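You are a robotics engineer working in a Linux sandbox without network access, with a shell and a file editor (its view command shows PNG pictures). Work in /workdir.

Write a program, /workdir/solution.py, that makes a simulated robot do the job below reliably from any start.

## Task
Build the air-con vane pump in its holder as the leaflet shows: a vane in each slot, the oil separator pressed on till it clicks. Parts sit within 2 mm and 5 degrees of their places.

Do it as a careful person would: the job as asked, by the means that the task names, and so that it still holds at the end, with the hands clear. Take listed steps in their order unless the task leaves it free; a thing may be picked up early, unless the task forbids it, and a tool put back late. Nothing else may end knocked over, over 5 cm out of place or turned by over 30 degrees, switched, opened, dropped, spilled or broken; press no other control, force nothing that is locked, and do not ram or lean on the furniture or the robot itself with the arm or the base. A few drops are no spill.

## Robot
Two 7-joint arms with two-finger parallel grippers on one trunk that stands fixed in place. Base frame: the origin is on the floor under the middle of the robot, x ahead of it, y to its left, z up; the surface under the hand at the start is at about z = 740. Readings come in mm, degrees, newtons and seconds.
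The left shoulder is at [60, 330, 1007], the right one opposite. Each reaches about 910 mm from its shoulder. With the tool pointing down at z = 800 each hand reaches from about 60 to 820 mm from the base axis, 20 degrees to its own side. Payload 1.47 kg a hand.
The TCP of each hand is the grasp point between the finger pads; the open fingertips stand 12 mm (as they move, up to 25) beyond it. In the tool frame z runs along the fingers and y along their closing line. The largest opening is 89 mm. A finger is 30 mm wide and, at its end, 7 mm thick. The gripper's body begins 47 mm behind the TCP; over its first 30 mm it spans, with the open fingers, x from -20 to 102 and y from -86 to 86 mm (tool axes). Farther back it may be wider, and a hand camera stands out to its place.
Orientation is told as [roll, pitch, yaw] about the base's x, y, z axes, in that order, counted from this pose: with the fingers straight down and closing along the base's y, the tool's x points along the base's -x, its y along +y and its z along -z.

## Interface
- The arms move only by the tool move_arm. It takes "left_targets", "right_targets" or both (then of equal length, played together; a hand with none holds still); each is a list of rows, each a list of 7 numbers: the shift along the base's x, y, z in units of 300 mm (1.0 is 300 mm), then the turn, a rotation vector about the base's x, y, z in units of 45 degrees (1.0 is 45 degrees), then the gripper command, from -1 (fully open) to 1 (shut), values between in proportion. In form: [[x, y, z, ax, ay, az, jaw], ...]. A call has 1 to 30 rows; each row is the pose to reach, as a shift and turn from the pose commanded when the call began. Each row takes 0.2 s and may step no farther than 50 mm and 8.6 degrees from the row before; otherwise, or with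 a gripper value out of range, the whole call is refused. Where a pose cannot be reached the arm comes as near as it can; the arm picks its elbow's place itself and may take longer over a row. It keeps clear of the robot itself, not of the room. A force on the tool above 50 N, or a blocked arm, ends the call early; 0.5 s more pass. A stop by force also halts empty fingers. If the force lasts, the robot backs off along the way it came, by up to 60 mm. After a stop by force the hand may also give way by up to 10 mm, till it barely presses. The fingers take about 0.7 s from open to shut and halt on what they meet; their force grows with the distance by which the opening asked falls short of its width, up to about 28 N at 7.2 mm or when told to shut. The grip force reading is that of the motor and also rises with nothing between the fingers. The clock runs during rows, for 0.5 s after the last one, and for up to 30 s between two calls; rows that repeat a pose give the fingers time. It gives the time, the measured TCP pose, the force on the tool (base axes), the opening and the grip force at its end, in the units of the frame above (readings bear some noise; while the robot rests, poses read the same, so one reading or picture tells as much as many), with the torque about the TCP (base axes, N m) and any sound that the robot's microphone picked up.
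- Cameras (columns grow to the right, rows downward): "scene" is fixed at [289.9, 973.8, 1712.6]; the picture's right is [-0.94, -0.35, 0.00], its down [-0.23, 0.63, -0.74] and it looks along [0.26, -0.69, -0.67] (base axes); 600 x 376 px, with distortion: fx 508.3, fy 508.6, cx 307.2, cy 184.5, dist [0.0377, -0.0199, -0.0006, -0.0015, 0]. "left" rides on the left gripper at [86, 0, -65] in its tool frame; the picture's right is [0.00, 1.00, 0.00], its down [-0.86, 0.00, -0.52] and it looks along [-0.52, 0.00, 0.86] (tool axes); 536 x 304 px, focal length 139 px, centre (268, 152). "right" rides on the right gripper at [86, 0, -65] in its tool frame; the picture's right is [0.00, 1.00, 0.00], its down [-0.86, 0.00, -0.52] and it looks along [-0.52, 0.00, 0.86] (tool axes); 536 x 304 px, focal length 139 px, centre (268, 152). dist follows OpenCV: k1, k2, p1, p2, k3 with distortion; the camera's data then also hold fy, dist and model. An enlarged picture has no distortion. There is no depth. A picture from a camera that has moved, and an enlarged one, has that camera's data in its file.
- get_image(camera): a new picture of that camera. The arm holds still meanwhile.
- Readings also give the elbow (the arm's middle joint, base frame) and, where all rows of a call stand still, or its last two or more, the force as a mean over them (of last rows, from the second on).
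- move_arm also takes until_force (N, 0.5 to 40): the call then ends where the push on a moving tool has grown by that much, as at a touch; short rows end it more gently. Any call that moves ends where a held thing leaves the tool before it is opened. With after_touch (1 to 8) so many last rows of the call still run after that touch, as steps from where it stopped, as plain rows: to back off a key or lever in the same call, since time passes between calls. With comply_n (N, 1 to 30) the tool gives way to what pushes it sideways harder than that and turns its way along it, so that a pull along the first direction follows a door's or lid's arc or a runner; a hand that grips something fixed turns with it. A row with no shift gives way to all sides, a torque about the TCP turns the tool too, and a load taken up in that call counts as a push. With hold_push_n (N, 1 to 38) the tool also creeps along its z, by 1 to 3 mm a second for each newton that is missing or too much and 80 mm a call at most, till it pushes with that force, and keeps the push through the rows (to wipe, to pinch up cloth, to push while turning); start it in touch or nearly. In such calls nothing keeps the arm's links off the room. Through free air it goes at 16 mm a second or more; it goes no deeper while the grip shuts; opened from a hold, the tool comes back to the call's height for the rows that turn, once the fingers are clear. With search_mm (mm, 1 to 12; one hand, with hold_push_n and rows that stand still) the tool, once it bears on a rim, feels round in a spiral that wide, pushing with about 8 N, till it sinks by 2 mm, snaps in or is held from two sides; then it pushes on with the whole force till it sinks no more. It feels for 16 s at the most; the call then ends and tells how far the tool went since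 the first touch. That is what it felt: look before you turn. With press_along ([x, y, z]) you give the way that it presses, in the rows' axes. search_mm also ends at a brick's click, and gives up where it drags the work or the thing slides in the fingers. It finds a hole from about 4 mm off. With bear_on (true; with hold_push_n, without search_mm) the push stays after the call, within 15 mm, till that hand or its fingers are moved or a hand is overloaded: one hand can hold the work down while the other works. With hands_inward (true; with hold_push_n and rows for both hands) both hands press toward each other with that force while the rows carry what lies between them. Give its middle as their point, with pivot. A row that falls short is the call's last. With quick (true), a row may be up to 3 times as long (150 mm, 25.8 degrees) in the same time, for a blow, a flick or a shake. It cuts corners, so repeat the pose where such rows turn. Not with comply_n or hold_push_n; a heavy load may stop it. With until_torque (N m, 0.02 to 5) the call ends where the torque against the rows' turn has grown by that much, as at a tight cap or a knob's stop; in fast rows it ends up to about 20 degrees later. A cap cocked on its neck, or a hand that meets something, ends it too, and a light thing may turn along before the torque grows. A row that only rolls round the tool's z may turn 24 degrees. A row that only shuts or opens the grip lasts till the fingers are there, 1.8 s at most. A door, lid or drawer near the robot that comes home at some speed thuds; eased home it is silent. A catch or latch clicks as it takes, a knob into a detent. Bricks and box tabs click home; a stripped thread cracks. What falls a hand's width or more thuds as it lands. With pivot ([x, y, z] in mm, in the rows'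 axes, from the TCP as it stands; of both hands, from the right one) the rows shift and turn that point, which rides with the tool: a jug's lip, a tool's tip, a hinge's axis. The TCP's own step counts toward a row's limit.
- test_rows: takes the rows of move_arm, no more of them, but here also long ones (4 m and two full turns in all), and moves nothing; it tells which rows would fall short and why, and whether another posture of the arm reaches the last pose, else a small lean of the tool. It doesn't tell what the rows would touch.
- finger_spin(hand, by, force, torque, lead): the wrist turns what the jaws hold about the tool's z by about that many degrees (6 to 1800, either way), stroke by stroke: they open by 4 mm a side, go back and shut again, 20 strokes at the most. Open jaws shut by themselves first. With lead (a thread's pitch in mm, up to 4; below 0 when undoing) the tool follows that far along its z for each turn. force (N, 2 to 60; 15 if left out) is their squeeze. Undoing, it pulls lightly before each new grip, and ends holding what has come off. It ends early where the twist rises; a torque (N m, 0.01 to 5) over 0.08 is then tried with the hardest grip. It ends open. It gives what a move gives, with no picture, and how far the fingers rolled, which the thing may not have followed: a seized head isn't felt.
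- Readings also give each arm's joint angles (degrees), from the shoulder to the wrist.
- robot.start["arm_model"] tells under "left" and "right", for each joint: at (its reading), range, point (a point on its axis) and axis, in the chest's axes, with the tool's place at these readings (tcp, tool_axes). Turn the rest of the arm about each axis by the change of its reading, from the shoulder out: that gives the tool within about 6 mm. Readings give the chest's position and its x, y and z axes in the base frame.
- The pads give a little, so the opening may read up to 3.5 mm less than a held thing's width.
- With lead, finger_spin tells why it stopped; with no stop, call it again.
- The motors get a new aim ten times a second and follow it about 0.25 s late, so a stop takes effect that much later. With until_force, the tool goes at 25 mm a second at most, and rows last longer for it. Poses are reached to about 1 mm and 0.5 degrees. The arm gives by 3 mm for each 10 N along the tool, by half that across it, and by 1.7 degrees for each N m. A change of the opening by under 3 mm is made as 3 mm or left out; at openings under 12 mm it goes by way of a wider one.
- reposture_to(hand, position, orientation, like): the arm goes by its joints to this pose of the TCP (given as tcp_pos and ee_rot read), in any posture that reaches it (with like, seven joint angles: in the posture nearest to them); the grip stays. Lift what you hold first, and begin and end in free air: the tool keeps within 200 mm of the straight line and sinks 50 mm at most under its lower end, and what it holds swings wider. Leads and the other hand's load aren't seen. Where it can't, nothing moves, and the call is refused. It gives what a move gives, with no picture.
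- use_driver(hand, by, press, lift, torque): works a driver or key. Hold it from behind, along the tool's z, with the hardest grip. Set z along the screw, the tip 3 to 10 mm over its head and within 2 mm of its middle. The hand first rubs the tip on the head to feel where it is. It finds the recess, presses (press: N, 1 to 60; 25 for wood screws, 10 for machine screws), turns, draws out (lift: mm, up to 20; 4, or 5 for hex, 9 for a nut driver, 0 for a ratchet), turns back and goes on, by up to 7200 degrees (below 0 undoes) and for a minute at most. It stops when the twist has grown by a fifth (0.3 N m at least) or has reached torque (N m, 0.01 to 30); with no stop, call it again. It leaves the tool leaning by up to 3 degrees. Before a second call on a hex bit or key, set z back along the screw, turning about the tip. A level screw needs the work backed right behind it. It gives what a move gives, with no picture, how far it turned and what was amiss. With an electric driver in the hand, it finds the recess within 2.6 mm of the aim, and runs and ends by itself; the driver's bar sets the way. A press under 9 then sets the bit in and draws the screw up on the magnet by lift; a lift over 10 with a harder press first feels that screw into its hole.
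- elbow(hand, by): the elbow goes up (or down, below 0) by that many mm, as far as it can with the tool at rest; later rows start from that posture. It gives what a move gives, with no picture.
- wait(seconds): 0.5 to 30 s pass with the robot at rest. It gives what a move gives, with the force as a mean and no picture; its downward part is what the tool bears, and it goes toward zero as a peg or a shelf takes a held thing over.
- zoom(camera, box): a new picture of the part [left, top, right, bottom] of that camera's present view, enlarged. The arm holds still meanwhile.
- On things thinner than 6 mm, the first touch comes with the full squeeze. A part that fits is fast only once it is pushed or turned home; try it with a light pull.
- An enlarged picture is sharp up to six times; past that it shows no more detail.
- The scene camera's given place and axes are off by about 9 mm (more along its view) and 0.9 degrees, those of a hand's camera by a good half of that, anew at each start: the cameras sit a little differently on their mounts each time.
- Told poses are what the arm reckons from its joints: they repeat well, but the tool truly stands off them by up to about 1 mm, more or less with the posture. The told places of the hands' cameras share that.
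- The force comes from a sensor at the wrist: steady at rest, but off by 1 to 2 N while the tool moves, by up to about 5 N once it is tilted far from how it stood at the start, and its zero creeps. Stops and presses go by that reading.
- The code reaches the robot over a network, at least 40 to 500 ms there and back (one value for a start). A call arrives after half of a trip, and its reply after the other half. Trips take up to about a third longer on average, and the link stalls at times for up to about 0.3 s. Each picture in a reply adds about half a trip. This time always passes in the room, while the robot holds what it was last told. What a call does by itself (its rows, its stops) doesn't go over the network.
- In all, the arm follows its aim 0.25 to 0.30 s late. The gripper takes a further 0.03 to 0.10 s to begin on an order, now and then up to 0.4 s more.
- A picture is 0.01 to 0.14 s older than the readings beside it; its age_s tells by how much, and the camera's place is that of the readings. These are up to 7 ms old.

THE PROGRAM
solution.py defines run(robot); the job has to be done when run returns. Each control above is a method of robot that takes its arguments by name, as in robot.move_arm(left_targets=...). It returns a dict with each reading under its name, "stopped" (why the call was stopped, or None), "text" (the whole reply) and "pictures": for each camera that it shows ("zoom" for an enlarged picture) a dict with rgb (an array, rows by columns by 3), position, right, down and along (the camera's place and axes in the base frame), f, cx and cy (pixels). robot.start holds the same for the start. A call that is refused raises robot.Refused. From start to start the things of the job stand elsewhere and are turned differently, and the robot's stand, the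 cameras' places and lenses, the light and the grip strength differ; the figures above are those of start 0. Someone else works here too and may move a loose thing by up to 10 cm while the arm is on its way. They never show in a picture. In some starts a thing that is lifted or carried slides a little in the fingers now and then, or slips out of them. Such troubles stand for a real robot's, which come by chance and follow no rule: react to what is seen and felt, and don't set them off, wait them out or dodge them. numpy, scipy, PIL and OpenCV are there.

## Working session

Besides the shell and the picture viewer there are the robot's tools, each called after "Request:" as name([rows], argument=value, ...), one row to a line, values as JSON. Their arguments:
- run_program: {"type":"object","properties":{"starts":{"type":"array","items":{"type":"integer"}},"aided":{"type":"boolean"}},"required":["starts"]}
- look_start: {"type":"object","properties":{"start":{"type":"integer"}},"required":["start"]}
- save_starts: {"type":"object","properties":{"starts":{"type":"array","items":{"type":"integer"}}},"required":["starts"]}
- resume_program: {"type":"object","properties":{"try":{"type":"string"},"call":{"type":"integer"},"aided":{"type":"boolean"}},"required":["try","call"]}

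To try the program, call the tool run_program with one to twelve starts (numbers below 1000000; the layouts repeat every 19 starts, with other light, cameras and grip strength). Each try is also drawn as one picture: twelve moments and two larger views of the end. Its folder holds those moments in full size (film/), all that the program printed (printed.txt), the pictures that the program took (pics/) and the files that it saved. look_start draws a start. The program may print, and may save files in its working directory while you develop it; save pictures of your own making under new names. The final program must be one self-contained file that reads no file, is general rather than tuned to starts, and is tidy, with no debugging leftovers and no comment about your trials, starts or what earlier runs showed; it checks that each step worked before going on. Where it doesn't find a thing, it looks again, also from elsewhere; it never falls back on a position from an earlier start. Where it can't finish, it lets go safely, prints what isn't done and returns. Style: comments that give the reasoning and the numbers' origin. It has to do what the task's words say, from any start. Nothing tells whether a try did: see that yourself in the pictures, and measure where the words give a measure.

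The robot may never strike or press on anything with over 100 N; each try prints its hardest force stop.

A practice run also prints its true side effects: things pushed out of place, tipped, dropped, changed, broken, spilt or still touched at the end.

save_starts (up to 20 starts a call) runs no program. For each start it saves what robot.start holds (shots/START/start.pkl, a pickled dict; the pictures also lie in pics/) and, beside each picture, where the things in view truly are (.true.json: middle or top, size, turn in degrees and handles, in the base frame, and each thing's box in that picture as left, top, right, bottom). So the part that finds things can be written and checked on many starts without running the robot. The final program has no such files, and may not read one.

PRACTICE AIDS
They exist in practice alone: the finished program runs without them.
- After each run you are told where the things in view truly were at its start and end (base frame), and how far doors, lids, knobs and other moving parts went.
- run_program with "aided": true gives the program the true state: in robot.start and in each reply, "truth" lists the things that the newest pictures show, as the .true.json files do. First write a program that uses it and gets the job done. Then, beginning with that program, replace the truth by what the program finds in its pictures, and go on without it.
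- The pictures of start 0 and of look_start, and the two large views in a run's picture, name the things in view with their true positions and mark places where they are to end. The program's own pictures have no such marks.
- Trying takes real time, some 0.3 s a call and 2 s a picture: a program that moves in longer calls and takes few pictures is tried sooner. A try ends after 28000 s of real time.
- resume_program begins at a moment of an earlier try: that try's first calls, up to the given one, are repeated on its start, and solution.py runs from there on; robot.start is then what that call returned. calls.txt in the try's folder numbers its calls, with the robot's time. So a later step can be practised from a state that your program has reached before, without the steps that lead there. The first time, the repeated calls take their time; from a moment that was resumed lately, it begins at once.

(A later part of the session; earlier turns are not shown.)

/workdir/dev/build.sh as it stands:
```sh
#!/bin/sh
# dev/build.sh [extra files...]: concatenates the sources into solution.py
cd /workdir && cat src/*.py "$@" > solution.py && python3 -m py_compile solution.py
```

```bash
cd /workdir && cat src/f_bench.py
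```

```text
# ------------------------------------------------------------------------------------------------
# The bench: what lies where, and how the hands get about
# ------------------------------------------------------------------------------------------------

# Where loose parts are looked for, in the pump's frame: on the board first, then round it.
SEARCH_SPOTS = [(70, -150), (70, 150), (-120, 170), (-120, -170), (140, 0), (120, 300), (100, -330), (-250, 0),
                (-120, 380), (-120, -380), (0, 0)]


def note(*words):
    pass


class Bench:
    def __init__(self, robot):
        self.robot = robot
        self.left, self.right = self.arms = [Arm(robot, "left"), Arm(robot, "right")]
        self.site = self.partition = self.leaflet = self.board = self.table = None
        self.head = Thing("front head", HEAD)
        self.pins = [Thing(f"dowel pin {k + 1}", PIN) for k in range(2)]
        self.cylinder, self.rotor = Thing("cylinder", CYLINDER), Thing("rotor", ROTOR)
        self.vanes = [Thing(f"vane {k + 1}", VANE) for k in range(5)]
        self.plate, self.separator = Thing("rear plate", PLATE), Thing("oil separator", SEPARATOR)
        self.parts = [*self.pins, self.cylinder, self.rotor, *self.vanes, self.plate, self.separator]
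        self.fitted, self.holders, self.fixtures, self.room = [], {}, [], []
        self.in_holders, self.failed, self.setbacks = set(), [], 0

    def things(self, but=None):
        """All that may hide an edge."""
        return [thing for thing in (self.head, *self.parts, *self.fixtures) if thing.pose is not None and thing is not but]

    def obstacles(self):
        return self.things() + self.room

    # Getting about

    def level(self):
        """Height of travel: over the rotor, wherever it may stand on the board, and over the pump."""
        tops = [thing.points()[:, 2].max() for thing in self.fitted]
        return max([TABLE_HEIGHT + BOARD_Z - TABLE_Z + 94, *tops]) + 14

    def headroom(self, arm, tool):
        points = gripper(tool, min(arm.gap, 60)).points()
        if arm.held:
            points = np.vstack([points, apply(tool @ arm.grasp, arm.held.shape.points)])
        return points[:, 2].min() - self.level()

    def travel(self, arm, goal):
        """Up, across and down."""
        def clear(tool):
            return raised(tool, max(-self.headroom(arm, tool), 0))

        def upright(start, end):
            count = int(abs(end[2, 3] - start[2, 3]) / 25 + 0.96)
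            return [raised(start, (end[2, 3] - start[2, 3]) * (k + 1) / count) for k in range(count)]

        start, end = clear(arm.aim), clear(goal)
        across = [start] + [clear(tool) for tool in arm.sweep(start, end)]
        arm.parked = False
        arrived = arm.play(upright(arm.aim, start)) and arm.cross(across + upright(end, goal), self.partition)
        if not arrived and not arm.stopped and length(goal[:3, 3] - arm.tool[:3, 3]) < 10:
            arrived = arm.straight(goal)
        arm.check_grip()
        if not arrived:
            raise Trouble(f"the {arm.side} arm didn't get there: {arm.stopped or 'it fell short'}")

    def set_site(self, frame, sure=True):
        """The hands wait beside the work, the right one 150 mm off the partition. Till the site is
        sure, that is taken to stand as near as it can: 100 mm outside of the right shoulder."""
        self.site = frame.copy()
        nearest = pose([frame[0, 3], self.right.shoulder[1] - 100 - PARTITION_BOX.high[1], frame[2, 3]])
        self.partition = Thing("partition", PARTITION, self.site if sure else nearest)
        self.leaflet, self.board, self.table = self.room = [
            Thing(name, shape, self.site) for name, shape in (("leaflet", LEAFLET), ("board", BOARD), ("table", TABLE))]
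        self.left.home = pose([400, 560, 1000], tool_axes(200))
        self.right.home = pose([400, self.partition.pose[1, 3] + PARTITION_BOX.high[1] + 150, 960], tool_axes(180))
        for arm in self.arms:
            arm.keep_out = self.other(arm).home[:3, 3]
            arm.parked = length(arm.tool[:3, 3] - arm.home[:3, 3]) < 20

    def park(self, arm):
        if not arm.parked:
            self.travel(arm, arm.home)
            arm.parked = True

    def other(self, arm):
        return self.left if arm is self.right else self.right

    def engage(self, arm):
        """Makes room for this arm."""
        if not self.other(arm).held:
            self.park(self.other(arm))

    def viewpoint(self, arm, point, distance, line=-UP, turn=None, lean=0):
        """(cost, tool pose) from which the camera sees the point from that distance, as nearly
        along that line and with the wrist's turn and the tool's outward lean as near as may be."""
        turn = arm.wrist_turn(arm.tool) if turn is None else turn
        tipping = np.cross(heading(bearing(point - arm.shoulder)), UP)
        options = []
        for yaw, leaning in itertools.product(range(0, 360, 15), (-18, 0, 18, 32)):
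            axes = tool_axes(yaw, leaning * tipping)
            # From 45 degrees off the tool's axis on, the fingers are in the way.
            for sight, farther in itertools.product((0, 14, 28), (0, 35, 70)):
                ray = axes @ rot([0, -sight, 0])[:, 2]
                tool = pose(point - (distance + farther) * ray - axes @ arm.mount[:3, 3], axes)
                if arm.reaches(tool):
                    options.append((angle_between(ray, line) + 0.3 * abs(leaning - lean) + 0.4 * farther
                                    + 0.12 * abs(arm.wrist_turn(tool) - turn), tool))
        for cost, tool in sorted(options, key=lambda option: option[0]):
            if self.headroom(arm, tool) >= 0 and clearance(gripper(tool, WIDEST), self.room) > 20:
                return cost, tool
        return np.inf, None

    def go_to_see(self, point, distance, arm=None, **wishes):
        """Brings the camera of that arm, or of the better placed one, to see the point."""
        choices = [(*self.viewpoint(one, point, distance, **wishes), one) for one in ([arm] if arm else self.arms)]
        _, tool, arm = min(choices, key=lambda choice: choice[0] + 0.1 * length(point - choice[2].shoulder))
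        if tool is None:
            raise Trouble("no camera gets there")
        self.engage(arm)
        self.travel(arm, tool)
        arm.open_to(WIDEST)
        return arm

    # Finding things

    def find_board(self):
        height = TABLE_HEIGHT + BOARD_Z - TABLE_Z
        found = board_outline([View(self.robot.start["pictures"][arm.side], arm) for arm in self.arms], height)
        spots = [np.array([600.0, y, height]) for y in (0, 300, -150)]
        for _ in range(5):
            spot = spots[0] if found is None else found[0]
            spots = spots[1:] + spots[:1]
            self.set_site(pose(spot - [np.mean(BOARD_X), 0, BOARD_Z]), sure=False)
            arm = self.go_to_see(spot, 350, self.left, turn=200, lean=32, line=unit([0.15, 0, -1]))
            view = arm.look(box=[60, 25, 476, 261])
            found = board_outline([view], height)
            if found and np.abs(found[1] - [np.ptp(BOARD_X), np.ptp(BOARD_Y)]).max() < 45:
                self.set_site(pose(found[0], rot([0, 0, found[2]])) @ pose([-np.mean(BOARD_X), 0, -BOARD_Z]))
                return
        raise Trouble("the red board isn't to be seen")

    def calibrate(self, arm):
        """Measures the camera's true place on the tool, with the bare head as the mark: the head
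        has to come out at one place, however the tool is turned and tilted."""
        views, centres, finger_views = [], [], []
        turns = (40, 130, 220, 310, 175)
        if arm.wrist_turn(arm.tool) > 175:
            turns = (310, 220, 130, 40, 175)
        for turn, distance, lean in zip(turns, (170, 230, 170, 200, 170), (0, -18, 32, 0, 18)):
            self.go_to_see(self.head.pose[:3, 3], distance, arm, turn=turn, lean=lean)
            finger_views.append(arm.look(apply(arm.tool, [[15, -52, 2], [15, 52, 2]]), 12))
            view = arm.look(self.head.points(), 16)
            seen = Thing("", HEAD, scan([view], HEAD, [self.head.pose], 27)[0][1])
            seen.pose = refine([view], [seen], [5, 5, 12, 0, 0, 0], reaches=(14, 10, 6, 4, 3, 2))[0]
            seen.pose = best_turn([view], HEAD, seen.pose)
            seen.pose, share = refine([view], [seen], [2, 2, 4, 1, 1, 3])
            note("calib", arm.side, seen.pose[:3, 3], share)
            if share < 0.5:
                continue
            views.append(view)
            centres.append(apply(inverse(view.camera()), seen.pose[:3, 3]))
            # Linear first: tool @ (camera's place + centre as seen) = head, for each view.
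            rows = [np.c_[one.tool[:3, :3], -np.eye(3)] for one in views] + [np.diag([0.05] * 3 + [0, 0, 0.4])]
            values = [-apply(one.tool @ NOMINAL_MOUNT, centre) for one, centre in zip(views, centres)]
            values.append([0, 0, 0, 0, 0, 0.4 * (TABLE_HEIGHT - TABLE_Z)])
            solution = np.linalg.lstsq(np.vstack(rows), np.concatenate(values), rcond=None)[0]
            arm.mount = shifted(NOMINAL_MOUNT, solution[:3])
            self.head.pose = pose(solution[3:], rot([0, 0, wrapped(bearing(seen.pose[:3, 0]), 180)]))
        if len(views) < 4:
            raise Trouble("the front head isn't to be seen in its holder")
        # What counts most is the middle between the fingers, so that is measured by itself and kept.
        midway, first_mount, head = between_fingers(finger_views), arm.mount, self.head.pose

        def mount(x):
            frame = nudged(first_mount, x[:6])
            return shifted(frame, -apply(frame, midway) * [0, 1, 0])

        # The unknowns: the camera's pose, the head's pose, and the arm's own error in each posture.
        def seen_in(k):
            return lambda x: inverse(nudged(views[k].tool, x[12 + 6 * k:18 + 6 * k]) @ mount(x)) @ nudged(head, x[6:12])

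        terms = [(view, visible_edges(view, self.head), seen_in(k)) for k, view in enumerate(views)]
        sigma = [4, 4, 4, 0.6, 0.6, 0.6] + [3, 3, 0.3, 0, 0, 2] + [0.4, 0.4, 0.4, 0.08, 0.08, 0.08] * len(views)
        x, fit = fit_edges(terms, sigma, (14, 10, 8, 6, 4, 3, 3, 2, 2))
        arm.mount, self.head.pose = mount(x), nudged(head, x[6:12])
        tint = np.vstack([tints(view.rgb)[view.colours() == RED] for view in views])
        arm.cast = np.median(tint, axis=0) - COLOURS[RED]
        note("mount", arm.side, arm.mount[:3, 3] - NOMINAL_MOUNT[:3, 3], rot_vector(arm.mount @ inverse(NOMINAL_MOUNT)),
             self.head.pose[:3, 3], bearing(self.head.pose[:3, 0]), fit, arm.cast)

    def lay_out(self):
        """Holders, pins and vanes belong to the board; each is looked at before it is taken. The
        head may be turned a little in its holder, so the row of vane blocks gives the heading."""
        row = Thing("", ROW, self.head.pose)
        view = self.go_to_see(row.middle(), 230).look(row.points(), 14)
        row.pose = scan([view], ROW, [row.pose @ spun(angle) for angle in np.arange(-5, 5.1, 0.4)], 2, step=1.0)[0][1]
        row.pose, share = refine([view], [row], [0.5, 0.5, 0, 0, 0, 0.5], reaches=(4, 3, 2, 1.5), pivot=(0, 0, 0))
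        note("row", difference(row.pose, self.head.pose), bearing(row.pose[:3, 0]), share)
        if share < 0.3:
            raise Trouble("the vanes' blocks aren't to be seen")
        self.set_site(row.pose)
        for parts, shape, spots, turn in ((self.pins, CUP, PIN_CUPS, 0), (self.vanes, BLOCK, VANE_BLOCKS, 90)):
            for part, spot in zip(parts, spots):
                part.pose = self.site @ pose([*spot, BOARD_Z]) @ spun(turn)
                self.holders[part] = Thing("holder", shape, part.pose)
        self.in_holders = set(self.holders)
        self.fixtures = [*self.holders.values(), Thing("stand", STAND, self.site @ pose([*SPARE_STAND, BOARD_Z]))]

    def identify(self, views, points, parts):
        """Of these parts, the one that fits best at one of the points gets its pose there, and is
        returned. After a setback they are also tried leaning, unless something fits really well."""
        def fit(part, point, leaning):
            return *recognise(views, point, part, self.things(but=part), self.room, leaning), part, point

        # One picture gives no more than a hint of a pin or vane, which is then followed up.
        hinted = SMALL if len(views) == 1 else ()
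        fits = [fit(part, point, False) for part in {part.shape: part for part in parts}.values() for point in points]
        merit, _, _, point = max(fits, key=lambda entry: entry[0])
        if self.setbacks and merit < 0.75:
            fits += [fit(part, point, True) for part in parts
                     if part.shape not in hinted and (part.pose is None or part.shape in SMALL)]
        merit, frame, part, _ = max(fits, key=lambda entry: entry[0])
        note("patch", len(views), points[0], len(points), frame is not None and (merit, apply(frame, part.shape.middle), tilt_of(frame), [part.name]))
        if merit < (0.3 if part.shape in hinted else 0.5):
            return None
        part.pose = frame
        return part

    def three_sides(self, points, others):
        """Three lines of sight to the points that lie well apart, and along which little is hidden."""
        lines = [self.slant(0.45, side) for side in range(0, 360, 30)]
        shares = [hidden(points.mean(axis=0) - 200 * line, points, others).mean() for line in lines]

        def cost(three):
            apart = min(angle_between(lines[j], lines[k]) for j, k in itertools.combinations(three, 2))
            return 40 * sum(shares[k] for k in three) - apart

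        return [lines[k] for k in min(itertools.combinations(range(len(lines)), 3), key=cost)]

    def look_round(self, part, points=None):
        """Tells whether the part is found at one of these points, or else near where it is thought
        to be. Slots and rims can feign a thin part from one side, and hide how it leans, so the
        camera looks from three."""
        lines = self.three_sides(part.points() if points is None else points, self.things(but=part))
        if points is None:
            points = part.middle() + np.array([0 * UP] + [14 * heading(angle) for angle in range(0, 360, 90)])
        views = [self.go_to_see(points.mean(axis=0), 200, line=line).look(points, 35) for line in lines]
        return self.identify(views, points, [part]) is part

    def spot_parts(self, arm):
        """Looks for the missing parts from where the camera is: each patch that is neither board
        nor table nor a known thing is enlarged and compared with their models."""
        wide = arm.look(box=[90, 10, 446, 212])
        metal, specks, eye = wide.colours() <= BRASS, wide.specks(11), wide.camera()[:3, 3]
        ground = wide.on_level(np.indices(metal.shape)[::-1].transpose(1, 2, 0), TABLE_HEIGHT)
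        untried = (self.table.distance(ground - 5 * UP) < 0) & ~ndimage.binary_dilation(wide.outline([self.leaflet]), iterations=8)
        untried &= np.linalg.norm(ground - eye, axis=2) < 1.7 * (eye[2] - TABLE_HEIGHT)
        for _ in range(10):
            wanted = [part for part in self.parts if part.pose is None]
            known = wide.outline([*self.things(), gripper(wide.tool, wide.gap)])
            strange = untried & ~ndimage.binary_dilation(known, iterations=3)
            found = patches(strange & metal, 30)
            if any(part.shape in SMALL for part in wanted):
                found += patches(strange & specks, 14)
            if not wanted or not found:
                return
            untried &= ~ndimage.binary_dilation(found[0], iterations=2)
            large = found[0].sum() > 400
            if large:
                # It may also be a known part that someone has moved.
                wanted += [part for part in self.parts if part.shape not in SMALL and part not in self.fitted]
            points = wide.on_level(np.argwhere(found[0])[:, ::-1], TABLE_HEIGHT + 40)
            part = self.identify([arm.look(points, 45 if large else 30)], [points.mean(axis=0)], wanted)
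            if part and part.shape in SMALL and not self.look_round(part):
                part.pose = None
                self.engage(arm)
                self.travel(arm, wide.tool)

    def slant(self, amount, side=0):
        """A line of sight that comes from another side after each setback, in case of glare or shade."""
        return unit(amount * bool(self.setbacks) * heading(100 * self.setbacks + side) - UP)

    def hideouts(self, part):
        """Groups of points at which a fallen part would make no patch of its own: all over the
        pump's top and, for a vane, along each half of the row of blocks."""
        top = max([0] + [thing.shape.solids[0].top + thing.pose[2, 3] - self.head.pose[2, 3]
                         for thing in self.fitted if thing.shape in (CYLINDER, PLATE)])
        pump = apply(raised(self.head.pose, top + 4), [radius * heading(angle) for radius, step in ((18, 60), (38, 36))
                                                       for angle in range(0, 360, step)])
        if part.shape is not VANE:
            return [pump if part.shape is PIN else pump[::2]]
        row = apply(self.site, [VANE_BLOCKS[0] + (BOARD_Z + 14,)] - np.outer(range(-1, 10), [0, 19, 0]))
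        return [pump, row[:6], row[5:]]

    def search(self, spots=None):
        """Looks at one spot after another till every part is known. A spot that no camera gets over
        is left out, as the views overlap."""
        if spots is None:
            spots = apply(self.site, [(*spot, BOARD_Z) for spot in SEARCH_SPOTS]) + self.slant(0.15) * [300, 300, 0]
        for spot in spots:
            if all(part.pose is not None for part in self.parts):
                return
            try:
                self.spot_parts(self.go_to_see(spot, 300, turn=190, lean=18))
            except Trouble as trouble:
                note("search", trouble)
                continue

    def measure(self, part, view):
        """Brings the part's pose up to date from a close view."""
        views, others = [view], self.things(but=part)
        if part in self.in_holders:
            holder = self.holders[part]
            part.pose = holder.pose
            part.pose = holder.pose = scan(views, holder.shape, [holder.pose], 5, [part], step=1.0)[0][1]
            part.pose = holder.pose = refine(views, [holder], [1, 1, 0.3, 0, 0, 0.7], [part, *others])[0]
            # The part stands on the board, with half a millimetre of play in its holder.
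            part.pose = refine(views, [part], [0.6, 0.6, 0.3, 1.5, 1.5, 1.5], others)[0]
            seen = agreement(views, part, others)
        elif part.shape in SMALL:
            # It has just been seen from three sides, which tell its height and lean better.
            part.pose = scan(views, part.shape, [part.pose], 3, others, step=1.0)[0][1]
            part.pose = refine(views, [part], [1.5, 1.5, 0.3, 0.5, 0.5, 3], others)[0]
            seen = agreement(views, part, others) + DULL_OUTLINE
        else:
            part.pose = scan(views, part.shape, [part.pose], 9, others)[0][1]
            fit_loose(views, part, others, [self.board, self.table])
            seen = agreement(views, part, others)
        note("measure", part.name, part.pose[:3, 3], rot_vector(part.pose), seen)
        if seen < 0.5:
            raise Lost(f"the {part.name} isn't where it was")

    def look_at(self, part):
        """A holder is looked at aslant, as from straight above an empty one has the same edges as a full one."""
        in_holder = part in self.in_holders
        if part.shape in SMALL and not in_holder:
            if self.look_round(part):
                return
            raise Lost(f"the {part.name} isn't where it was")
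        line = unit(-0.6 * self.site[:3, 0] - UP) if in_holder else self.slant(0.35)
        view = self.go_to_see(part.middle(), 190, line=line).look(part.points(), 24 if part is self.rotor else 14)
        self.measure(part, view)
        if in_holder:
            edges = visible_edges(view, part, self.things())
            note("top", confirmed(view, part.pose, edges[edges[:, 2] > 22]))
            if confirmed(view, part.pose, edges[edges[:, 2] > 22]) < 0.4:
                raise Lost(f"the {part.name} isn't in its holder")

    def see_pump(self, view):
        """Brings the pump's pose up to date: the head can turn and shift a little in its holder,
        and each posture of an arm has an error of its own."""
        built = [self.head, *self.fitted]
        turning = [thing for thing in self.fitted if thing.shape in (ROTOR, VANE)]
        frame, share = refine([view], built, [1, 1, 0.2, 0, 0, 0.7], self.things(), reaches=(9, 6, 4, 3, 2, 1.5))
        note("pump", difference(frame, self.head.pose), share)
        if share < 0.3:
            return False
        move_all(built, frame)
        if turning and self.plate not in self.fitted:
            frame, share = refine([view], turning, [0.15, 0.15, 0, 0, 0, 1], self.things())
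            note("rotor", difference(frame, self.rotor.pose), share)
            move_all(turning, frame)
        return True

    def side_view(self, holder):
        """A picture of a held part from the other hand's camera, as nearly along the closing line
        as may be. The pump in it ties the picture to the holding arm's frame."""
        arm, part = self.other(holder), holder.held
        point, hand = part.middle(), gripper(holder.tool, holder.gap)
        tipping = np.cross(heading(bearing(point - arm.shoulder)), UP)
        options = []
        for side, yaw, lean in itertools.product(range(60, 151, 15), range(0, 360, 15), (0, 18, 32)):
            away, axes = heading(arm.sign * side), tool_axes(yaw, lean * tipping)
            tool = pose(point + 260 * away + 150 * UP - axes @ arm.mount[:3, 3], axes)
            x, y, z = apply(inverse(tool @ arm.mount), point)
            if arm.reaches(tool) and abs(x) < 1.2 * z and -0.8 * z < y < 0.1 * z:
                cost = 90 * abs(away @ holder.tool[:3, 0]) + 0.2 * lean + 0.05 * abs(arm.wrist_turn(tool) - arm.wrist_turn(arm.tool))
                options.append((cost, tool))
        for _, tool in sorted(options, key=lambda option: option[0]):
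            if self.headroom(arm, tool) >= 0 and all(clearance(gripper(step, WIDEST), [hand, self.leaflet], 50) > 45
                                                     for step in arm.sweep(arm.aim, tool)):
                break
        else:
            raise Trouble("the other camera can't get beside the part")
        self.travel(arm, tool)
        view = arm.look(np.vstack([part.points(), self.head.points()]), 10)
        self.park(arm)
        seen = [Thing(thing.name, thing.shape, thing.pose) for thing in (self.head, *self.fitted)]
        widest = [thing for thing in seen if thing.shape in (HEAD, CYLINDER)][-1]
        found = scan([view], widest.shape, [widest.pose], 8, [part, hand, *seen], "all", step=1.0)[0][1]
        move_all(seen, shifted(seen[0].pose, found[:3, 3] - widest.pose[:3, 3]))
        frame, share = refine([view], seen, [1.5, 1.5, 0.5, 0, 0, 0.5], [part, hand])
        note("side", difference(frame, self.head.pose), share)
        if share > 0.35:
            view.tool = self.head.pose @ inverse(frame) @ view.tool
        return view
```

```bash
cd /workdir && sed -n 1,290p src/g_job.py
```

```text
# ------------------------------------------------------------------------------------------------
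# The job
# ------------------------------------------------------------------------------------------------

# Heights of the parts' undersides over the head's top, and how far above that each first engages.
PLACES = {PIN: (-9, 9), CYLINDER: (0, 45), ROTOR: (-40, 40), VANE: (0, 36), PLATE: (36, 18), SEPARATOR: (48, 14)}
# Within this height over its place a part is past all rims and may be let go. The press fits grip
# before they are home: a pin from 6.6 mm on, the separator in its last 2 mm.
GUIDED = {PIN: 8.0, CYLINDER: 30.0, ROTOR: 30.0, VANE: 1.5, PLATE: 7.0, SEPARATOR: 4.5}
# A part that looks this much too high isn't home.
PROUD = {CYLINDER: 2.5, ROTOR: 2.5, VANE: 6.0, PLATE: 2.0}
PRESSABLE = (PIN, PLATE, SEPARATOR)
# How often a part is tried, and how often it is looked for in vain, before it is given up.
ATTEMPTS, SEARCHES = 20, 3
# Where a part that meets a rim is tried next: shifts along the tool's x and y, and a turn.
PECKS = [(0, 0, 0), (1.3, 0, 0), (-1.3, 0, 0), (0, 1, 0), (0, -1, 0), (0, 0, 2.5), (0, 0, -2.5)]


class Job(Bench):
    def place_of(self, part):
        frame = self.head.pose @ pose([0, 0, PLACES[part.shape][0]])
        if part.shape is PIN:
            return frame @ pose([*PIN_HOLES[self.pins.index(part)], 0])
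        if part.shape is ROTOR:
            # One slot points along the bore's long axis, as in the leaflet.
            return frame @ spun(-90)
        if part.shape is VANE:
            # Against the slot's inner end a vane is 17 mm from the axis; the bore leaves it 1.4 mm or more.
            return self.rotor.pose @ spun(SLOT_ANGLES[self.vanes.index(part)]) @ pose([17.8, 0, 40])
        return frame

    def goals(self, part):
        """The poses in which the part counts as in its place."""
        period = 180 if part.shape is VANE else part.shape.period or 15
        return [self.place_of(part) @ spun(angle) for angle in range(0, 360, period)]

    def offset(self, part):
        """How far the part's underside is beside its place, and how far over it."""
        x, y, z = apply(inverse(self.place_of(part)), part.pose[:3, 3])
        return np.hypot(x, y), z

    def in_pump(self, part):
        """Whether the part needs no new grip: it is in its place, or a press will bring it there."""
        beside, over = self.offset(part)
        return beside < 3 and over < (GUIDED if part.shape in PRESSABLE else PROUD)[part.shape] and tilt_of(part.pose) < 6

    def planner(self, part):
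        return Planner(self.arms, part, self.obstacles(), self.level(), self.failed)

    # Taking

    def fetch(self, part):
        """Gets the part into a hand. Gives that hand, and whether it came by way of the other one."""
        if part not in self.in_holders:
            self.look_at(part)
        planner, plan = self.planner(part), None
        if tilt_of(part.pose) < (35 if part.shape in SIDE_GRIPS else 70):
            # A part that no grasp brings to its place is taken anyway, and then set down nearer.
            plan = planner.for_upright(self.goals(part)) or planner.for_upright([part.pose])
        elif part.shape in SIDE_GRIPS:
            plan = planner.for_lying()
        if plan is None:
            if part not in self.in_holders:
                self.drag(part)
            raise Trouble(f"no hand can take the {part.name} as it lies")
        note("plan", part.name, plan.arm.side, plan.grasp[:3, 3], 180 - tilt_of(plan.grasp), plan.early, plan.width)
        tool = part.pose @ plan.grasp
        try:
            self.take(part, plan)
            return (self.hand_over(plan.arm), True) if plan.goal is None else (plan.arm, False)
        except Trouble:
            self.failed.append((plan.arm, tool))
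            raise

    def drag(self, part):
        """Draws a lying part that the fingers don't get round into the open, under their shut tips."""
        found = self.planner(part).for_dragging()
        if found is None:
            return
        arm, tool, shift = found
        note("drag", arm.side, 180 - tilt_of(tool), shift)
        self.engage(arm)
        arm.open_to(0)
        # The fingers come in by the way that they go out, as the part may lie under the head's rim.
        back = skimming(tool)
        outside = shifted(tool, shift + back)
        self.travel(arm, outside)
        if arm.straight(shifted(tool, back), step=5, until_force=5):
            arm.straight(shifted(tool, -0.4 * back), step=4, until_force=3)
        note("on it", difference(arm.tool, tool))
        if abs(arm.tool[2, 3] - tool[2, 3]) < 2.8:
            arm.straight(shifted(arm.aim, shift), step=3, hold_push_n=4, press_along=[0, 0, -1])
            note("dragged", difference(arm.tool, tool), arm.force)
            arm.aim, part.pose = arm.tool, shifted(part.pose, shift)
        for frame in (shifted(arm.aim, back), outside, raised(outside, HOVER)):
            arm.straight(frame)

    def take(self, part, plan):
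        arm, lying = plan.arm, plan.goal is None
        self.engage(arm)
        arm.open_to(WIDEST)
        before, middle, tool = part.pose, part.middle(), part.pose @ plan.grasp
        way = way_out(tool) if lying else part.pose[:3, 2]
        for height in np.arange(HOVER, 140, 15):
            hover = shifted(tool, height * way)
            if clearance(gripper(hover, WIDEST), self.obstacles()) > 8:
                break
        self.travel(arm, hover)
        self.measure(part, arm.look(part.points(), 10))
        part.pose = turned_like(part.shape, part.pose, before)
        if length(part.middle() - middle) > 5 or length(difference(part.pose, before)[3:]) > (14 if lying else 6):
            raise Trouble(f"the {part.name} has moved")
        arm.open_to(opening(plan.width))
        if lying:
            # The picture gives place and heading; the height is felt, as a thin part leaves no room for error.
            turn = wrapped(bearing(part.pose[:3, 2]) - bearing(before[:3, 2]))
            tool = nudged(tool, np.r_[(part.middle() - middle) * [1, 1, 0], turn * UP], apply(inverse(tool), middle))
            arm.straight(shifted(tool, (22 + plan.width / 2) * way))
            arm.straight(shifted(tool, -2 * way), step=4, until_force=3)
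            if arm.tool[2, 3] > tool[2, 3] + 3:
                raise Trouble(f"the fingers met something on their way to the {part.name}")
            self.grip(arm, part, inverse(arm.tool) @ part.pose, plan.width)
        else:
            self.close_in(part, plan)
        self.in_holders.discard(part)
        arm.straight(shifted(arm.aim, 20 * way), step=5)
        note("lifted", arm.gap, arm.force, arm.torque)
        arm.check_grip()

    def close_in(self, part, plan):
        """Brings the fingers in along the part's axis, and grips."""
        arm, tool = plan.arm, part.pose @ plan.grasp
        arm.straight(part.pose @ raised(plan.grasp, 25))
        if not arm.straight(tool, step=5, until_force=5):
            raise Trouble(f"the fingers met something on their way to the {part.name}")
        arm.settle(tool)
        self.grip(arm, part, inverse(plan.grasp), plan.width)

    def grip(self, arm, part, grasp, width):
        arm.open_to(0)
        arm.rest()
        note("gripped", part.name, arm.gap, width, arm.force)
        # The pads give, so the opening reads up to 3.5 mm under the width.
        if not max(width - 3.6, 2) < arm.gap < width + 3:
            missed = Lost if arm.gap < 2 else Trouble
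            arm.open_to(opening(width))
            raise missed(f"the fingers didn't shut on the {part.name}")
        arm.held, arm.grasp, arm.width = part, grasp, arm.gap

    def hand_over(self, giver):
        """Passes a part that was taken lying to the other hand, which takes it as if it stood."""
        part, taker = giver.held, self.other(giver)
        shape = part.shape
        if shape in SMALL and inverse(giver.grasp)[2, 3] > shape.middle[2]:
            giver.grasp, part.pose = end_for_end(shape, giver.grasp), end_for_end(shape, part.pose)
        # Over the free table before the board, where both arms are half stretched.
        point = np.array([500, 20 + self.site[1, 3] / 2, self.level() + 50])
        found = self.planner(part).for_passing(giver, taker, self.goals(part), point)
        if found is None:
            raise Trouble(f"the {part.name} can't change hands as it is held")
        plan, meeting = found
        note("passing", plan.grasp[:3, 3], 180 - tilt_of(plan.grasp), tilt_of(meeting), 180 - tilt_of(meeting @ inverse(giver.grasp)))
        self.travel(giver, meeting @ inverse(giver.grasp))
        self.engage(taker)
        taker.open_to(WIDEST)
        self.travel(taker, part.pose @ raised(plan.grasp, 110))
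        # Two pictures from different distances tell how far off the part is.
        views = [taker.look(part.points(), 16)]
        taker.straight(part.pose @ raised(plan.grasp, 45))
        views.append(taker.look(part.points(), 14))
        before, hand = part.pose, [gripper(giver.tool, giver.gap)]
        # Of a thin part that shows only its edge between the fingers, a slide can't be seen.
        edge_on = shape in SMALL and abs(giver.tool[:3, 1] @ taker.tool[:3, 1]) > 0.7
        self.find_in_fingers(giver, views, hand, play=2.0, freedom=0.1 if edge_on else 1.0)
        part.pose = best_turn(views, shape, part.pose, hand)
        part.pose, share = refine(views, [part], [1, 1, 1, 2, 2, 2], hand)
        note("offered", (difference(part.pose, before).reshape(2, 3) @ giver.tool[:3, :3]).ravel(), share)
        # The grasp stays as it was planned, whichever way the part turned out to be rolled.
        roll = 0 if shape is VANE else bearing(part.pose[:3, :3].T @ before[:3, 0])
        plan.grasp = spun(roll) @ plan.grasp
        if share < 0.3 or clearance(gripper(part.pose @ plan.grasp, opening(plan.width)), hand) < 0.5:
            raise Trouble(f"the {part.name} has shifted in the fingers")
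        taker.open_to(opening(plan.width))
        self.close_in(part, plan)
        giver.held = None
        giver.open_to(opening(giver.width))
        self.back_off(giver, 70)
        self.park(giver)
        taker.check_grip()
        return taker

    def back_off(self, arm, distance):
        arm.straight(shifted(arm.aim, -distance * arm.aim[:3, 2]), step=12)

    def set_down(self, arm):
        """Lays what the hand holds on a free spot of the table, upright if it is held that way."""
        part = arm.held
        upright = tilt_of(arm.grasp) > 115 and tilt_of(part.pose) < 60
        axes = rot(swing(part.pose[:3, 2], UP) if upright else swing(arm.tool[:3, 2], -UP)) @ part.pose[:3, :3]
        others = self.things(but=part)
        options = []
        for x, y, yaw in itertools.product((-185, -250), range(-200, 201, 50), range(0, 360, 30)):
            spot = apply(self.site, [x, y, TABLE_Z])
            frame = laid_down(part.shape, rot([0, 0, yaw]) @ axes, spot, spot[2])
            tool = frame @ inverse(arm.grasp)
            free = min(length((thing.middle() - spot)[:2]) - thing.shape.size for thing in others)
            options.append((arm.strain(tool) + 0.5 * max(100 - free, 0) + 0.03 * length(spot - [500, 50 * arm.sign, spot[2]])
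                            + 0.03 * abs(arm.wrist_turn(tool) - arm.joints[6] - 180), tool))
        tool = min(options, key=lambda option: option[0])[1]
        self.engage(arm)
        self.travel(arm, raised(tool, 15))
        arm.feel(tool[2, 3] - 10, 3 + max(-arm.force[2], 0))
        self.let_go(arm)

    # Carrying

    def find_in_fingers(self, arm, views, others, play=0.5, freedom=1.0):
        """Fits the held part anew. With full freedom it may have slid 12 mm along the pads and pivoted
        30 degrees between them; across them it has only so much play. Gives the confirmed share."""
        part, axes = arm.held, arm.tool[:3, :3]
        shape, pivot = part.shape, apply(inverse(arm.grasp), [0, 0, fingertip(arm.gap) - 8])
        frames = [nudged(arm.tool @ arm.grasp, np.r_[aside * axes[:, 1], pitch * axes[:, 1]], pivot)
                  for pitch in freedom * np.arange(-30, 31, 3) for aside in ([0] if play < 1 else [-play, 0, play])]
        sigma = [4 * freedom, play, 4 * freedom, 0.3 + play, 6 * freedom, 2 * bool(shape.period) + play * (play > 1)]
        fits = [refine(views, [Thing("", shape, frame)], sigma, others, axes=axes)
                for _, frame in scan(views, shape, frames, 12 * freedom, others, "all", plane=axes.T[::2])[:4]]
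        part.pose, share = max(fits, key=lambda fit: fit[1])
        return share

    def check_hold(self, arm, doubt):
        """Measures the part in the fingers."""
        part = arm.held
        view = arm.look(part.points(), 12)
        arm.check_grip()
        shape, expected, axes = part.shape, part.pose, arm.tool[:3, :3]
        others = self.things(but=part)
        kept, share = refine([view], [part], [0.8, 0.5, 0.25, 0.4, 0.5, 2 * bool(shape.period)], others, axes=axes)
        part.pose = kept
        note("in hand", (difference(part.pose, expected).reshape(2, 3) @ axes).ravel(), share, arm.gap, arm.force)
        if shape in SMALL:
            # The hand's camera lies in the plane in which these slide. It shows whether both ends
            # are still in place; where they have gone takes a view from the side.
            edges = visible_edges(view, part, others)
            edges = edges[np.abs(edges[:, 3:] @ part.pose[:3, :3].T @ axes[:, 1]) > 0.7]
            ends = [confirmed(view, part.pose, edges[(edges[:, 2] > shape.middle[2]) == top]) for top in (False, True)]
            note("ends", np.array(ends))
            if doubt or min(ends) < 0.25 or length(difference(kept, expected)[:3]) > 1.3:
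                share = self.find_in_fingers(arm, [view, self.side_view(arm)], others)
                note("slid", (difference(part.pose, expected).reshape(2, 3) @ axes).ravel(), share)
        else:
            moved_share = self.find_in_fingers(arm, [view], others)
            note("free", (difference(part.pose, expected).reshape(2, 3) @ axes).ravel(), moved_share)
            if moved_share < share + 0.06:
                part.pose = kept
        arm.grasp = inverse(arm.tool) @ part.pose
        # The cylinder hangs beside the fingers, and tips unless they reach 12 mm down its wall.
        if shape is CYLINDER and apply(inverse(arm.grasp), [0, 0, fingertip(arm.gap)])[2] > 36 - 12:
            raise Trouble("the cylinder has slid down in the fingers")

    def plan_held(self, arm):
        part = arm.held
        plan = self.planner(part).for_held(arm, inverse(arm.grasp), arm.width, self.goals(part), arm.joints[6] + 180, 0.2)[1]
        if plan is None:
            raise Trouble(f"the {part.name} can't be put in as it is held")
        return plan

    def put(self, arm, doubt):
        """Tells whether the part went in; if not, it is still held."""
        part = arm.held
        shape, entry = part.shape, PLACES[part.shape][1]
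        plan = self.plan_held(arm)
        hover = raised(plan.goal, entry + 14) @ plan.grasp
        # Beside the pump, the part shows against the board and doesn't hide the pump.
        shifts = ([-75, 0, 0], [-40, 90, 0], [-40, -90, 0], [0, 105, 0], [0, -105, 0], [0, 0, 0])
        asides = [shifted(hover, hover[:3, :3] @ shift * [1, 1, 0] + 15 * UP) for shift in shifts]
        self.travel(arm, max(asides, key=arm.reaches))
        self.check_hold(arm, doubt)
        if shape in (CYLINDER, PLATE):
            self.see_pump(arm.look(self.head.points(), 25))
        plan = self.plan_held(arm)
        self.travel(arm, raised(plan.goal, entry + 14) @ plan.grasp)
        if shape not in (CYLINDER, PLATE):
            self.see_pump(arm.look(self.head.points(), 14))
        goal = turned_like(shape, self.place_of(part), plan.goal)
        across = (goal @ plan.grasp)[:3, 1]
        for along, aside, turn in PECKS if doubt else PECKS[:1]:
            arm.check_grip()
            tool = nudged(goal, np.r_[along * np.cross(across, -UP) + aside * across, turn * UP]) @ plan.grasp
```

```bash
cd /workdir && sed -n 290,560p src/g_job.py
```

```text
            tool = nudged(goal, np.r_[along * np.cross(across, -UP) + aside * across, turn * UP]) @ plan.grasp
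            arm.settle(raised(tool, entry + 3))
            # The weight that the pump takes over counts as a push.
            weight = max(-arm.force[2], 0)
            for force in (6, 9, 12):
                arm.feel(tool[2, 3] + (plan.early or -3), force + weight)
                short = arm.tool[2, 3] - tool[2, 3] - plan.early
                note("down", difference(arm.tool, tool), arm.force, arm.torque, "short", short)
                # A part that is past the rim may rub a little; one that bears on it isn't forced.
                if shape is PIN or not 1.5 < short < entry - plan.early - 2.5:
                    break
            arm.check_grip()
            if short < GUIDED[shape] and (shape is not VANE or self.seat_vane(arm) and self.drop_vane(arm)):
                self.let_go(arm)
                part.pose = goal
                return True
            arm.straight(raised(tool, entry + 4), step=8)
        return False

    def seat_vane(self, arm):
        """Slides the vane to the inner end of its slot. That it stops there shows that it is in."""
        before, inward = arm.force, -self.place_of(arm.held)[:3, 0]
        for _ in range(3):
            arm.straight(shifted(arm.aim, 1.2 * inward))
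            note("inward", (arm.force - before) @ inward)
            if (before - arm.force) @ inward > 1.3:
                return True
        return False

    def drop_vane(self, arm):
        """Lets the vane slide home. It is as black as its slot, so the fingers feel whether it has
        gone: they then shut on nothing."""
        vane = arm.held
        for _ in range(3):
            arm.held = None
            arm.open_to(opening(arm.width))
            arm.open_to(0)
            note("dropped", arm.gap)
            if arm.gap < 2:
                return True
            arm.held = vane
            arm.straight(shifted(arm.aim, self.place_of(vane)[:3, 0]))
        return False

    def let_go(self, arm):
        arm.open_to(opening(arm.width))
        arm.held = None
        arm.straight(raised(arm.aim, HOVER), step=12)
        arm.open_to(WIDEST)

    # In the pump

    def inspect(self, arm, part):
        """Looks at a part in the pump, from where the hand is. Tells whether it is home."""
        shape = part.shape
        view = arm.look(np.vstack([part.points(), self.head.points()]), 6)
        self.see_pump(view)
        goal = turned_like(shape, self.place_of(part), part.pose)
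        others = self.things(but=part)
        heights = [raised(goal, height) for height in np.arange(0, PLACES[shape][1] + 1, 1.5)]
        part.pose = scan([view], shape, heights, 0, others, "all")[0][1]
        part.pose, share = refine([view], [part], [0.2, 0.2, 1, 0.3, 0.3, 2 * bool(shape.period)], others)
        note("inspect", part.name, difference(part.pose, goal), share)
        if share < 0.35:
            raise Lost(f"the {part.name} isn't in its place")
        return self.offset(part)[1] < PROUD[shape]

    def press_home(self, part):
        """Presses on the part's top with the shut fingertips, as it would slide in a grip. They also
        feel its height. Gives the hand that did it."""
        shape = part.shape
        top = part.shape.solids[-1].top * UP
        place = apply(self.place_of(part), top)
        found = self.planner(part).for_pressing(place)
        if found is None:
            raise Trouble(f"no hand gets on top of the {part.name}")
        arm, tool = found
        self.engage(arm)
        self.travel(arm, raised(tool, 40))
        self.see_pump(arm.look(self.head.points(), 14))
        tool = shifted(tool, apply(self.place_of(part), top) - place)
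        arm.open_to(0)
        arm.settle(raised(tool, PLACES[shape][1] + 4))
        if arm.feel(tool[2, 3] - 5, 3):
            raise Lost(f"the {part.name} isn't under the fingertips")
        heights = [arm.tool[2, 3] - tool[2, 3]]
        note("touch", difference(arm.tool, tool))

        def home():
            heights.append(arm.tool[2, 3] - tool[2, 3])
            if shape is SEPARATOR:
                return self.left.heard_click or self.right.heard_click
            # A pin may stick for a while 3 mm short of its end, which comes after 5.5 to 7.5 mm.
            return heights[-1] < 2.5 and heights[-2] - heights[-1] < 0.4 and heights[0] - heights[-1] > 5.2

        # The arm knows the height of its fingertips only to 2 mm.
        pressed = arm.press(tool, home) or (shape is not SEPARATOR and heights[-1] < 2.5)
        note("pressed", np.array(heights), pressed)
        arm.straight(raised(tool, 40))
        arm.open_to(WIDEST)
        part.pose = raised(turned_like(shape, self.place_of(part), part.pose), 0 if pressed else heights[-1])
        if not pressed:
            raise Trouble(f"the {part.name} doesn't go home")
        return arm

    def straighten(self, pin):
        """A seated pin can lean by several degrees, and then misses its hole in the cylinder. The
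        flat pads set it upright along their closing line, so it is squeezed twice, crosswise."""
        pin.pose = self.place_of(pin)
        found = self.planner(pin).for_straightening()
        if found is None:
            raise Trouble(f"no hand gets round the {pin.name}")
        arm, both = found
        self.engage(arm)
        for grasp in both:
            self.travel(arm, raised(self.place_of(pin) @ grasp, HOVER))
            arm.open_to(30)
            self.see_pump(arm.look(self.head.points(), 14))
            tool = self.place_of(pin) @ grasp
            if not arm.straight(tool, step=5, until_force=3):
                raise Trouble(f"the fingers met something on their way to the {pin.name}")
            arm.settle(tool)
            arm.open_to(0)
            arm.rest()
            note("squeezed", arm.gap, arm.force, difference(arm.tool, tool))
            there = arm.gap > 3
            arm.open_to(opening(arm.gap))
            arm.straight(raised(tool, HOVER), step=12)
            if not there:
                raise Trouble(f"the {pin.name} isn't in its hole")
        arm.open_to(WIDEST)

    def check_seat(self, arm, part):
        """A pin is home where it sinks no more, the separator when it has clicked, a vane when it
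        has left the fingers; the other parts are looked at."""
        shape = part.shape
        if shape in (PIN, SEPARATOR) or (shape is PLATE and not self.inspect(arm, part)):
            arm = self.press_home(part)
        if shape is PIN:
            self.straighten(part)
        elif shape in (CYLINDER, ROTOR, PLATE) and not self.inspect(arm, part):
            raise Trouble(f"the {part.name} stands proud")

    # The order of work

    def free_hands(self):
        for arm in sorted(self.arms, key=lambda arm: bool(arm.held)):
            if arm.held:
                self.set_down(arm)
            elif not arm.parked:
                self.back_off(arm, 30)

    def relocate(self, part):
        """Looks for a part that was lost, and tells whether it is found. It may have fallen into its
        place or back into its holder, where it would be taken for a piece of these."""
        if part.pose is None:
            self.search()
            return part.pose is not None
        last, over_place = part.pose, self.offset(part)[0] < 25
        guesses = [(self.place_of(part), False)] if over_place and part.shape is not VANE else []
        if part in self.holders:
            guesses += [(self.holders[part].pose, in_holder) for in_holder in (False, True)]
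        for part.pose, in_holder in guesses:
            self.in_holders = self.in_holders | {part} if in_holder else self.in_holders - {part}
            try:
                self.look_at(part)
                return True
            except Lost:
                continue
        self.in_holders.discard(part)
        part.pose = None
        # First come the places under its way: where it was last thought to be, and round its holder.
        ends = [last[:3, 3]] + [frame[:3, 3] for frame, in_holder in guesses if in_holder]
        near, far = [], []
        for points in self.hideouts(part):
            beside = min(length((point - end)[:2]) for point in points for end in ends)
            (near if beside < 20 else far).append(partial(self.look_round, part, points))
        for search in (partial(self.search, [last[:3, 3] * [1, 1, 0] + TABLE_HEIGHT * UP]), *near, self.search, *far):
            search()
            if part.pose is not None:
                return True
        # A vane in its slot looks much like the empty slot; a pin is felt for.
        fallen_in = over_place and part.shape in SMALL
        part.pose = self.place_of(part) if fallen_in else last
        return fallen_in

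    def fit(self, part):
        """Takes step after step, each chosen from what was last seen and felt, till the part sits."""
        lost, pushed_pins, self.failed, searches = False, False, [], SEARCHES
        for arm in self.arms:
            arm.heard_click = False
        for self.setbacks in range(ATTEMPTS):
            try:
                if self.setbacks:
                    self.free_hands()
                if (lost or part.pose is None) and not self.relocate(part):
                    searches -= 1
                    if not searches:
                        break
                    raise Lost(f"the {part.name} isn't to be seen")
                lost = False
                if self.in_pump(part):
                    arm = self.go_to_see(part.middle(), 170)
                else:
                    # A cylinder that didn't go on may have pushed the pins aside. They are set upright
                    # again once it is out of the fingers' way.
                    if pushed_pins and self.offset(part)[0] > 130:
                        for pin in self.pins:
                            self.straighten(pin)
                        pushed_pins = False
                    arm, doubt = self.fetch(part)
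                    pushed_pins = part is self.cylinder
                    if not (self.put(arm, doubt) or self.put(arm, True)):
                        raise Trouble(f"the {part.name} doesn't go in")
                self.check_seat(arm, part)
                self.fitted.append(part)
                return
            except (Trouble, self.robot.Refused) as trouble:
                note("TROUBLE", trouble)
                lost |= isinstance(trouble, Lost)
        raise Trouble(f"the {part.name} couldn't be fitted")

    def build(self):
        self.find_board()
        self.head.pose = self.site
        for arm in self.arms:
            self.calibrate(arm)
        self.lay_out()
        self.search()
        for part in self.parts:
            self.fit(part)

    def clear_away(self):
        """Leaves nothing in the hands, and the hands beside the work."""
        for _ in range(3):
            try:
                if any(arm.held for arm in self.arms):
                    self.free_hands()
                for arm in sorted(self.arms, key=lambda arm: arm.parked):
                    self.park(arm)
                return
            except (Trouble, self.robot.Refused) as trouble:
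                print(f"Setback: {trouble}.")


def run(robot):
    job = Job(robot)
    try:
        job.build()
    except Exception as trouble:
        # Whatever ends the work, the hands still have to let go and withdraw.
        note(__import__("traceback").format_exc())
        print(f"Stopped: {trouble}.")
    job.clear_away()
    missing = [part.name for part in job.parts if part not in job.fitted]
    print(f"Not fitted: {', '.join(missing)}." if missing else "The pump is built.")
```

```bash
cd /workdir && dev/build.sh dev/dbg.py dev/stress2.py
```

```text
(no output)
```

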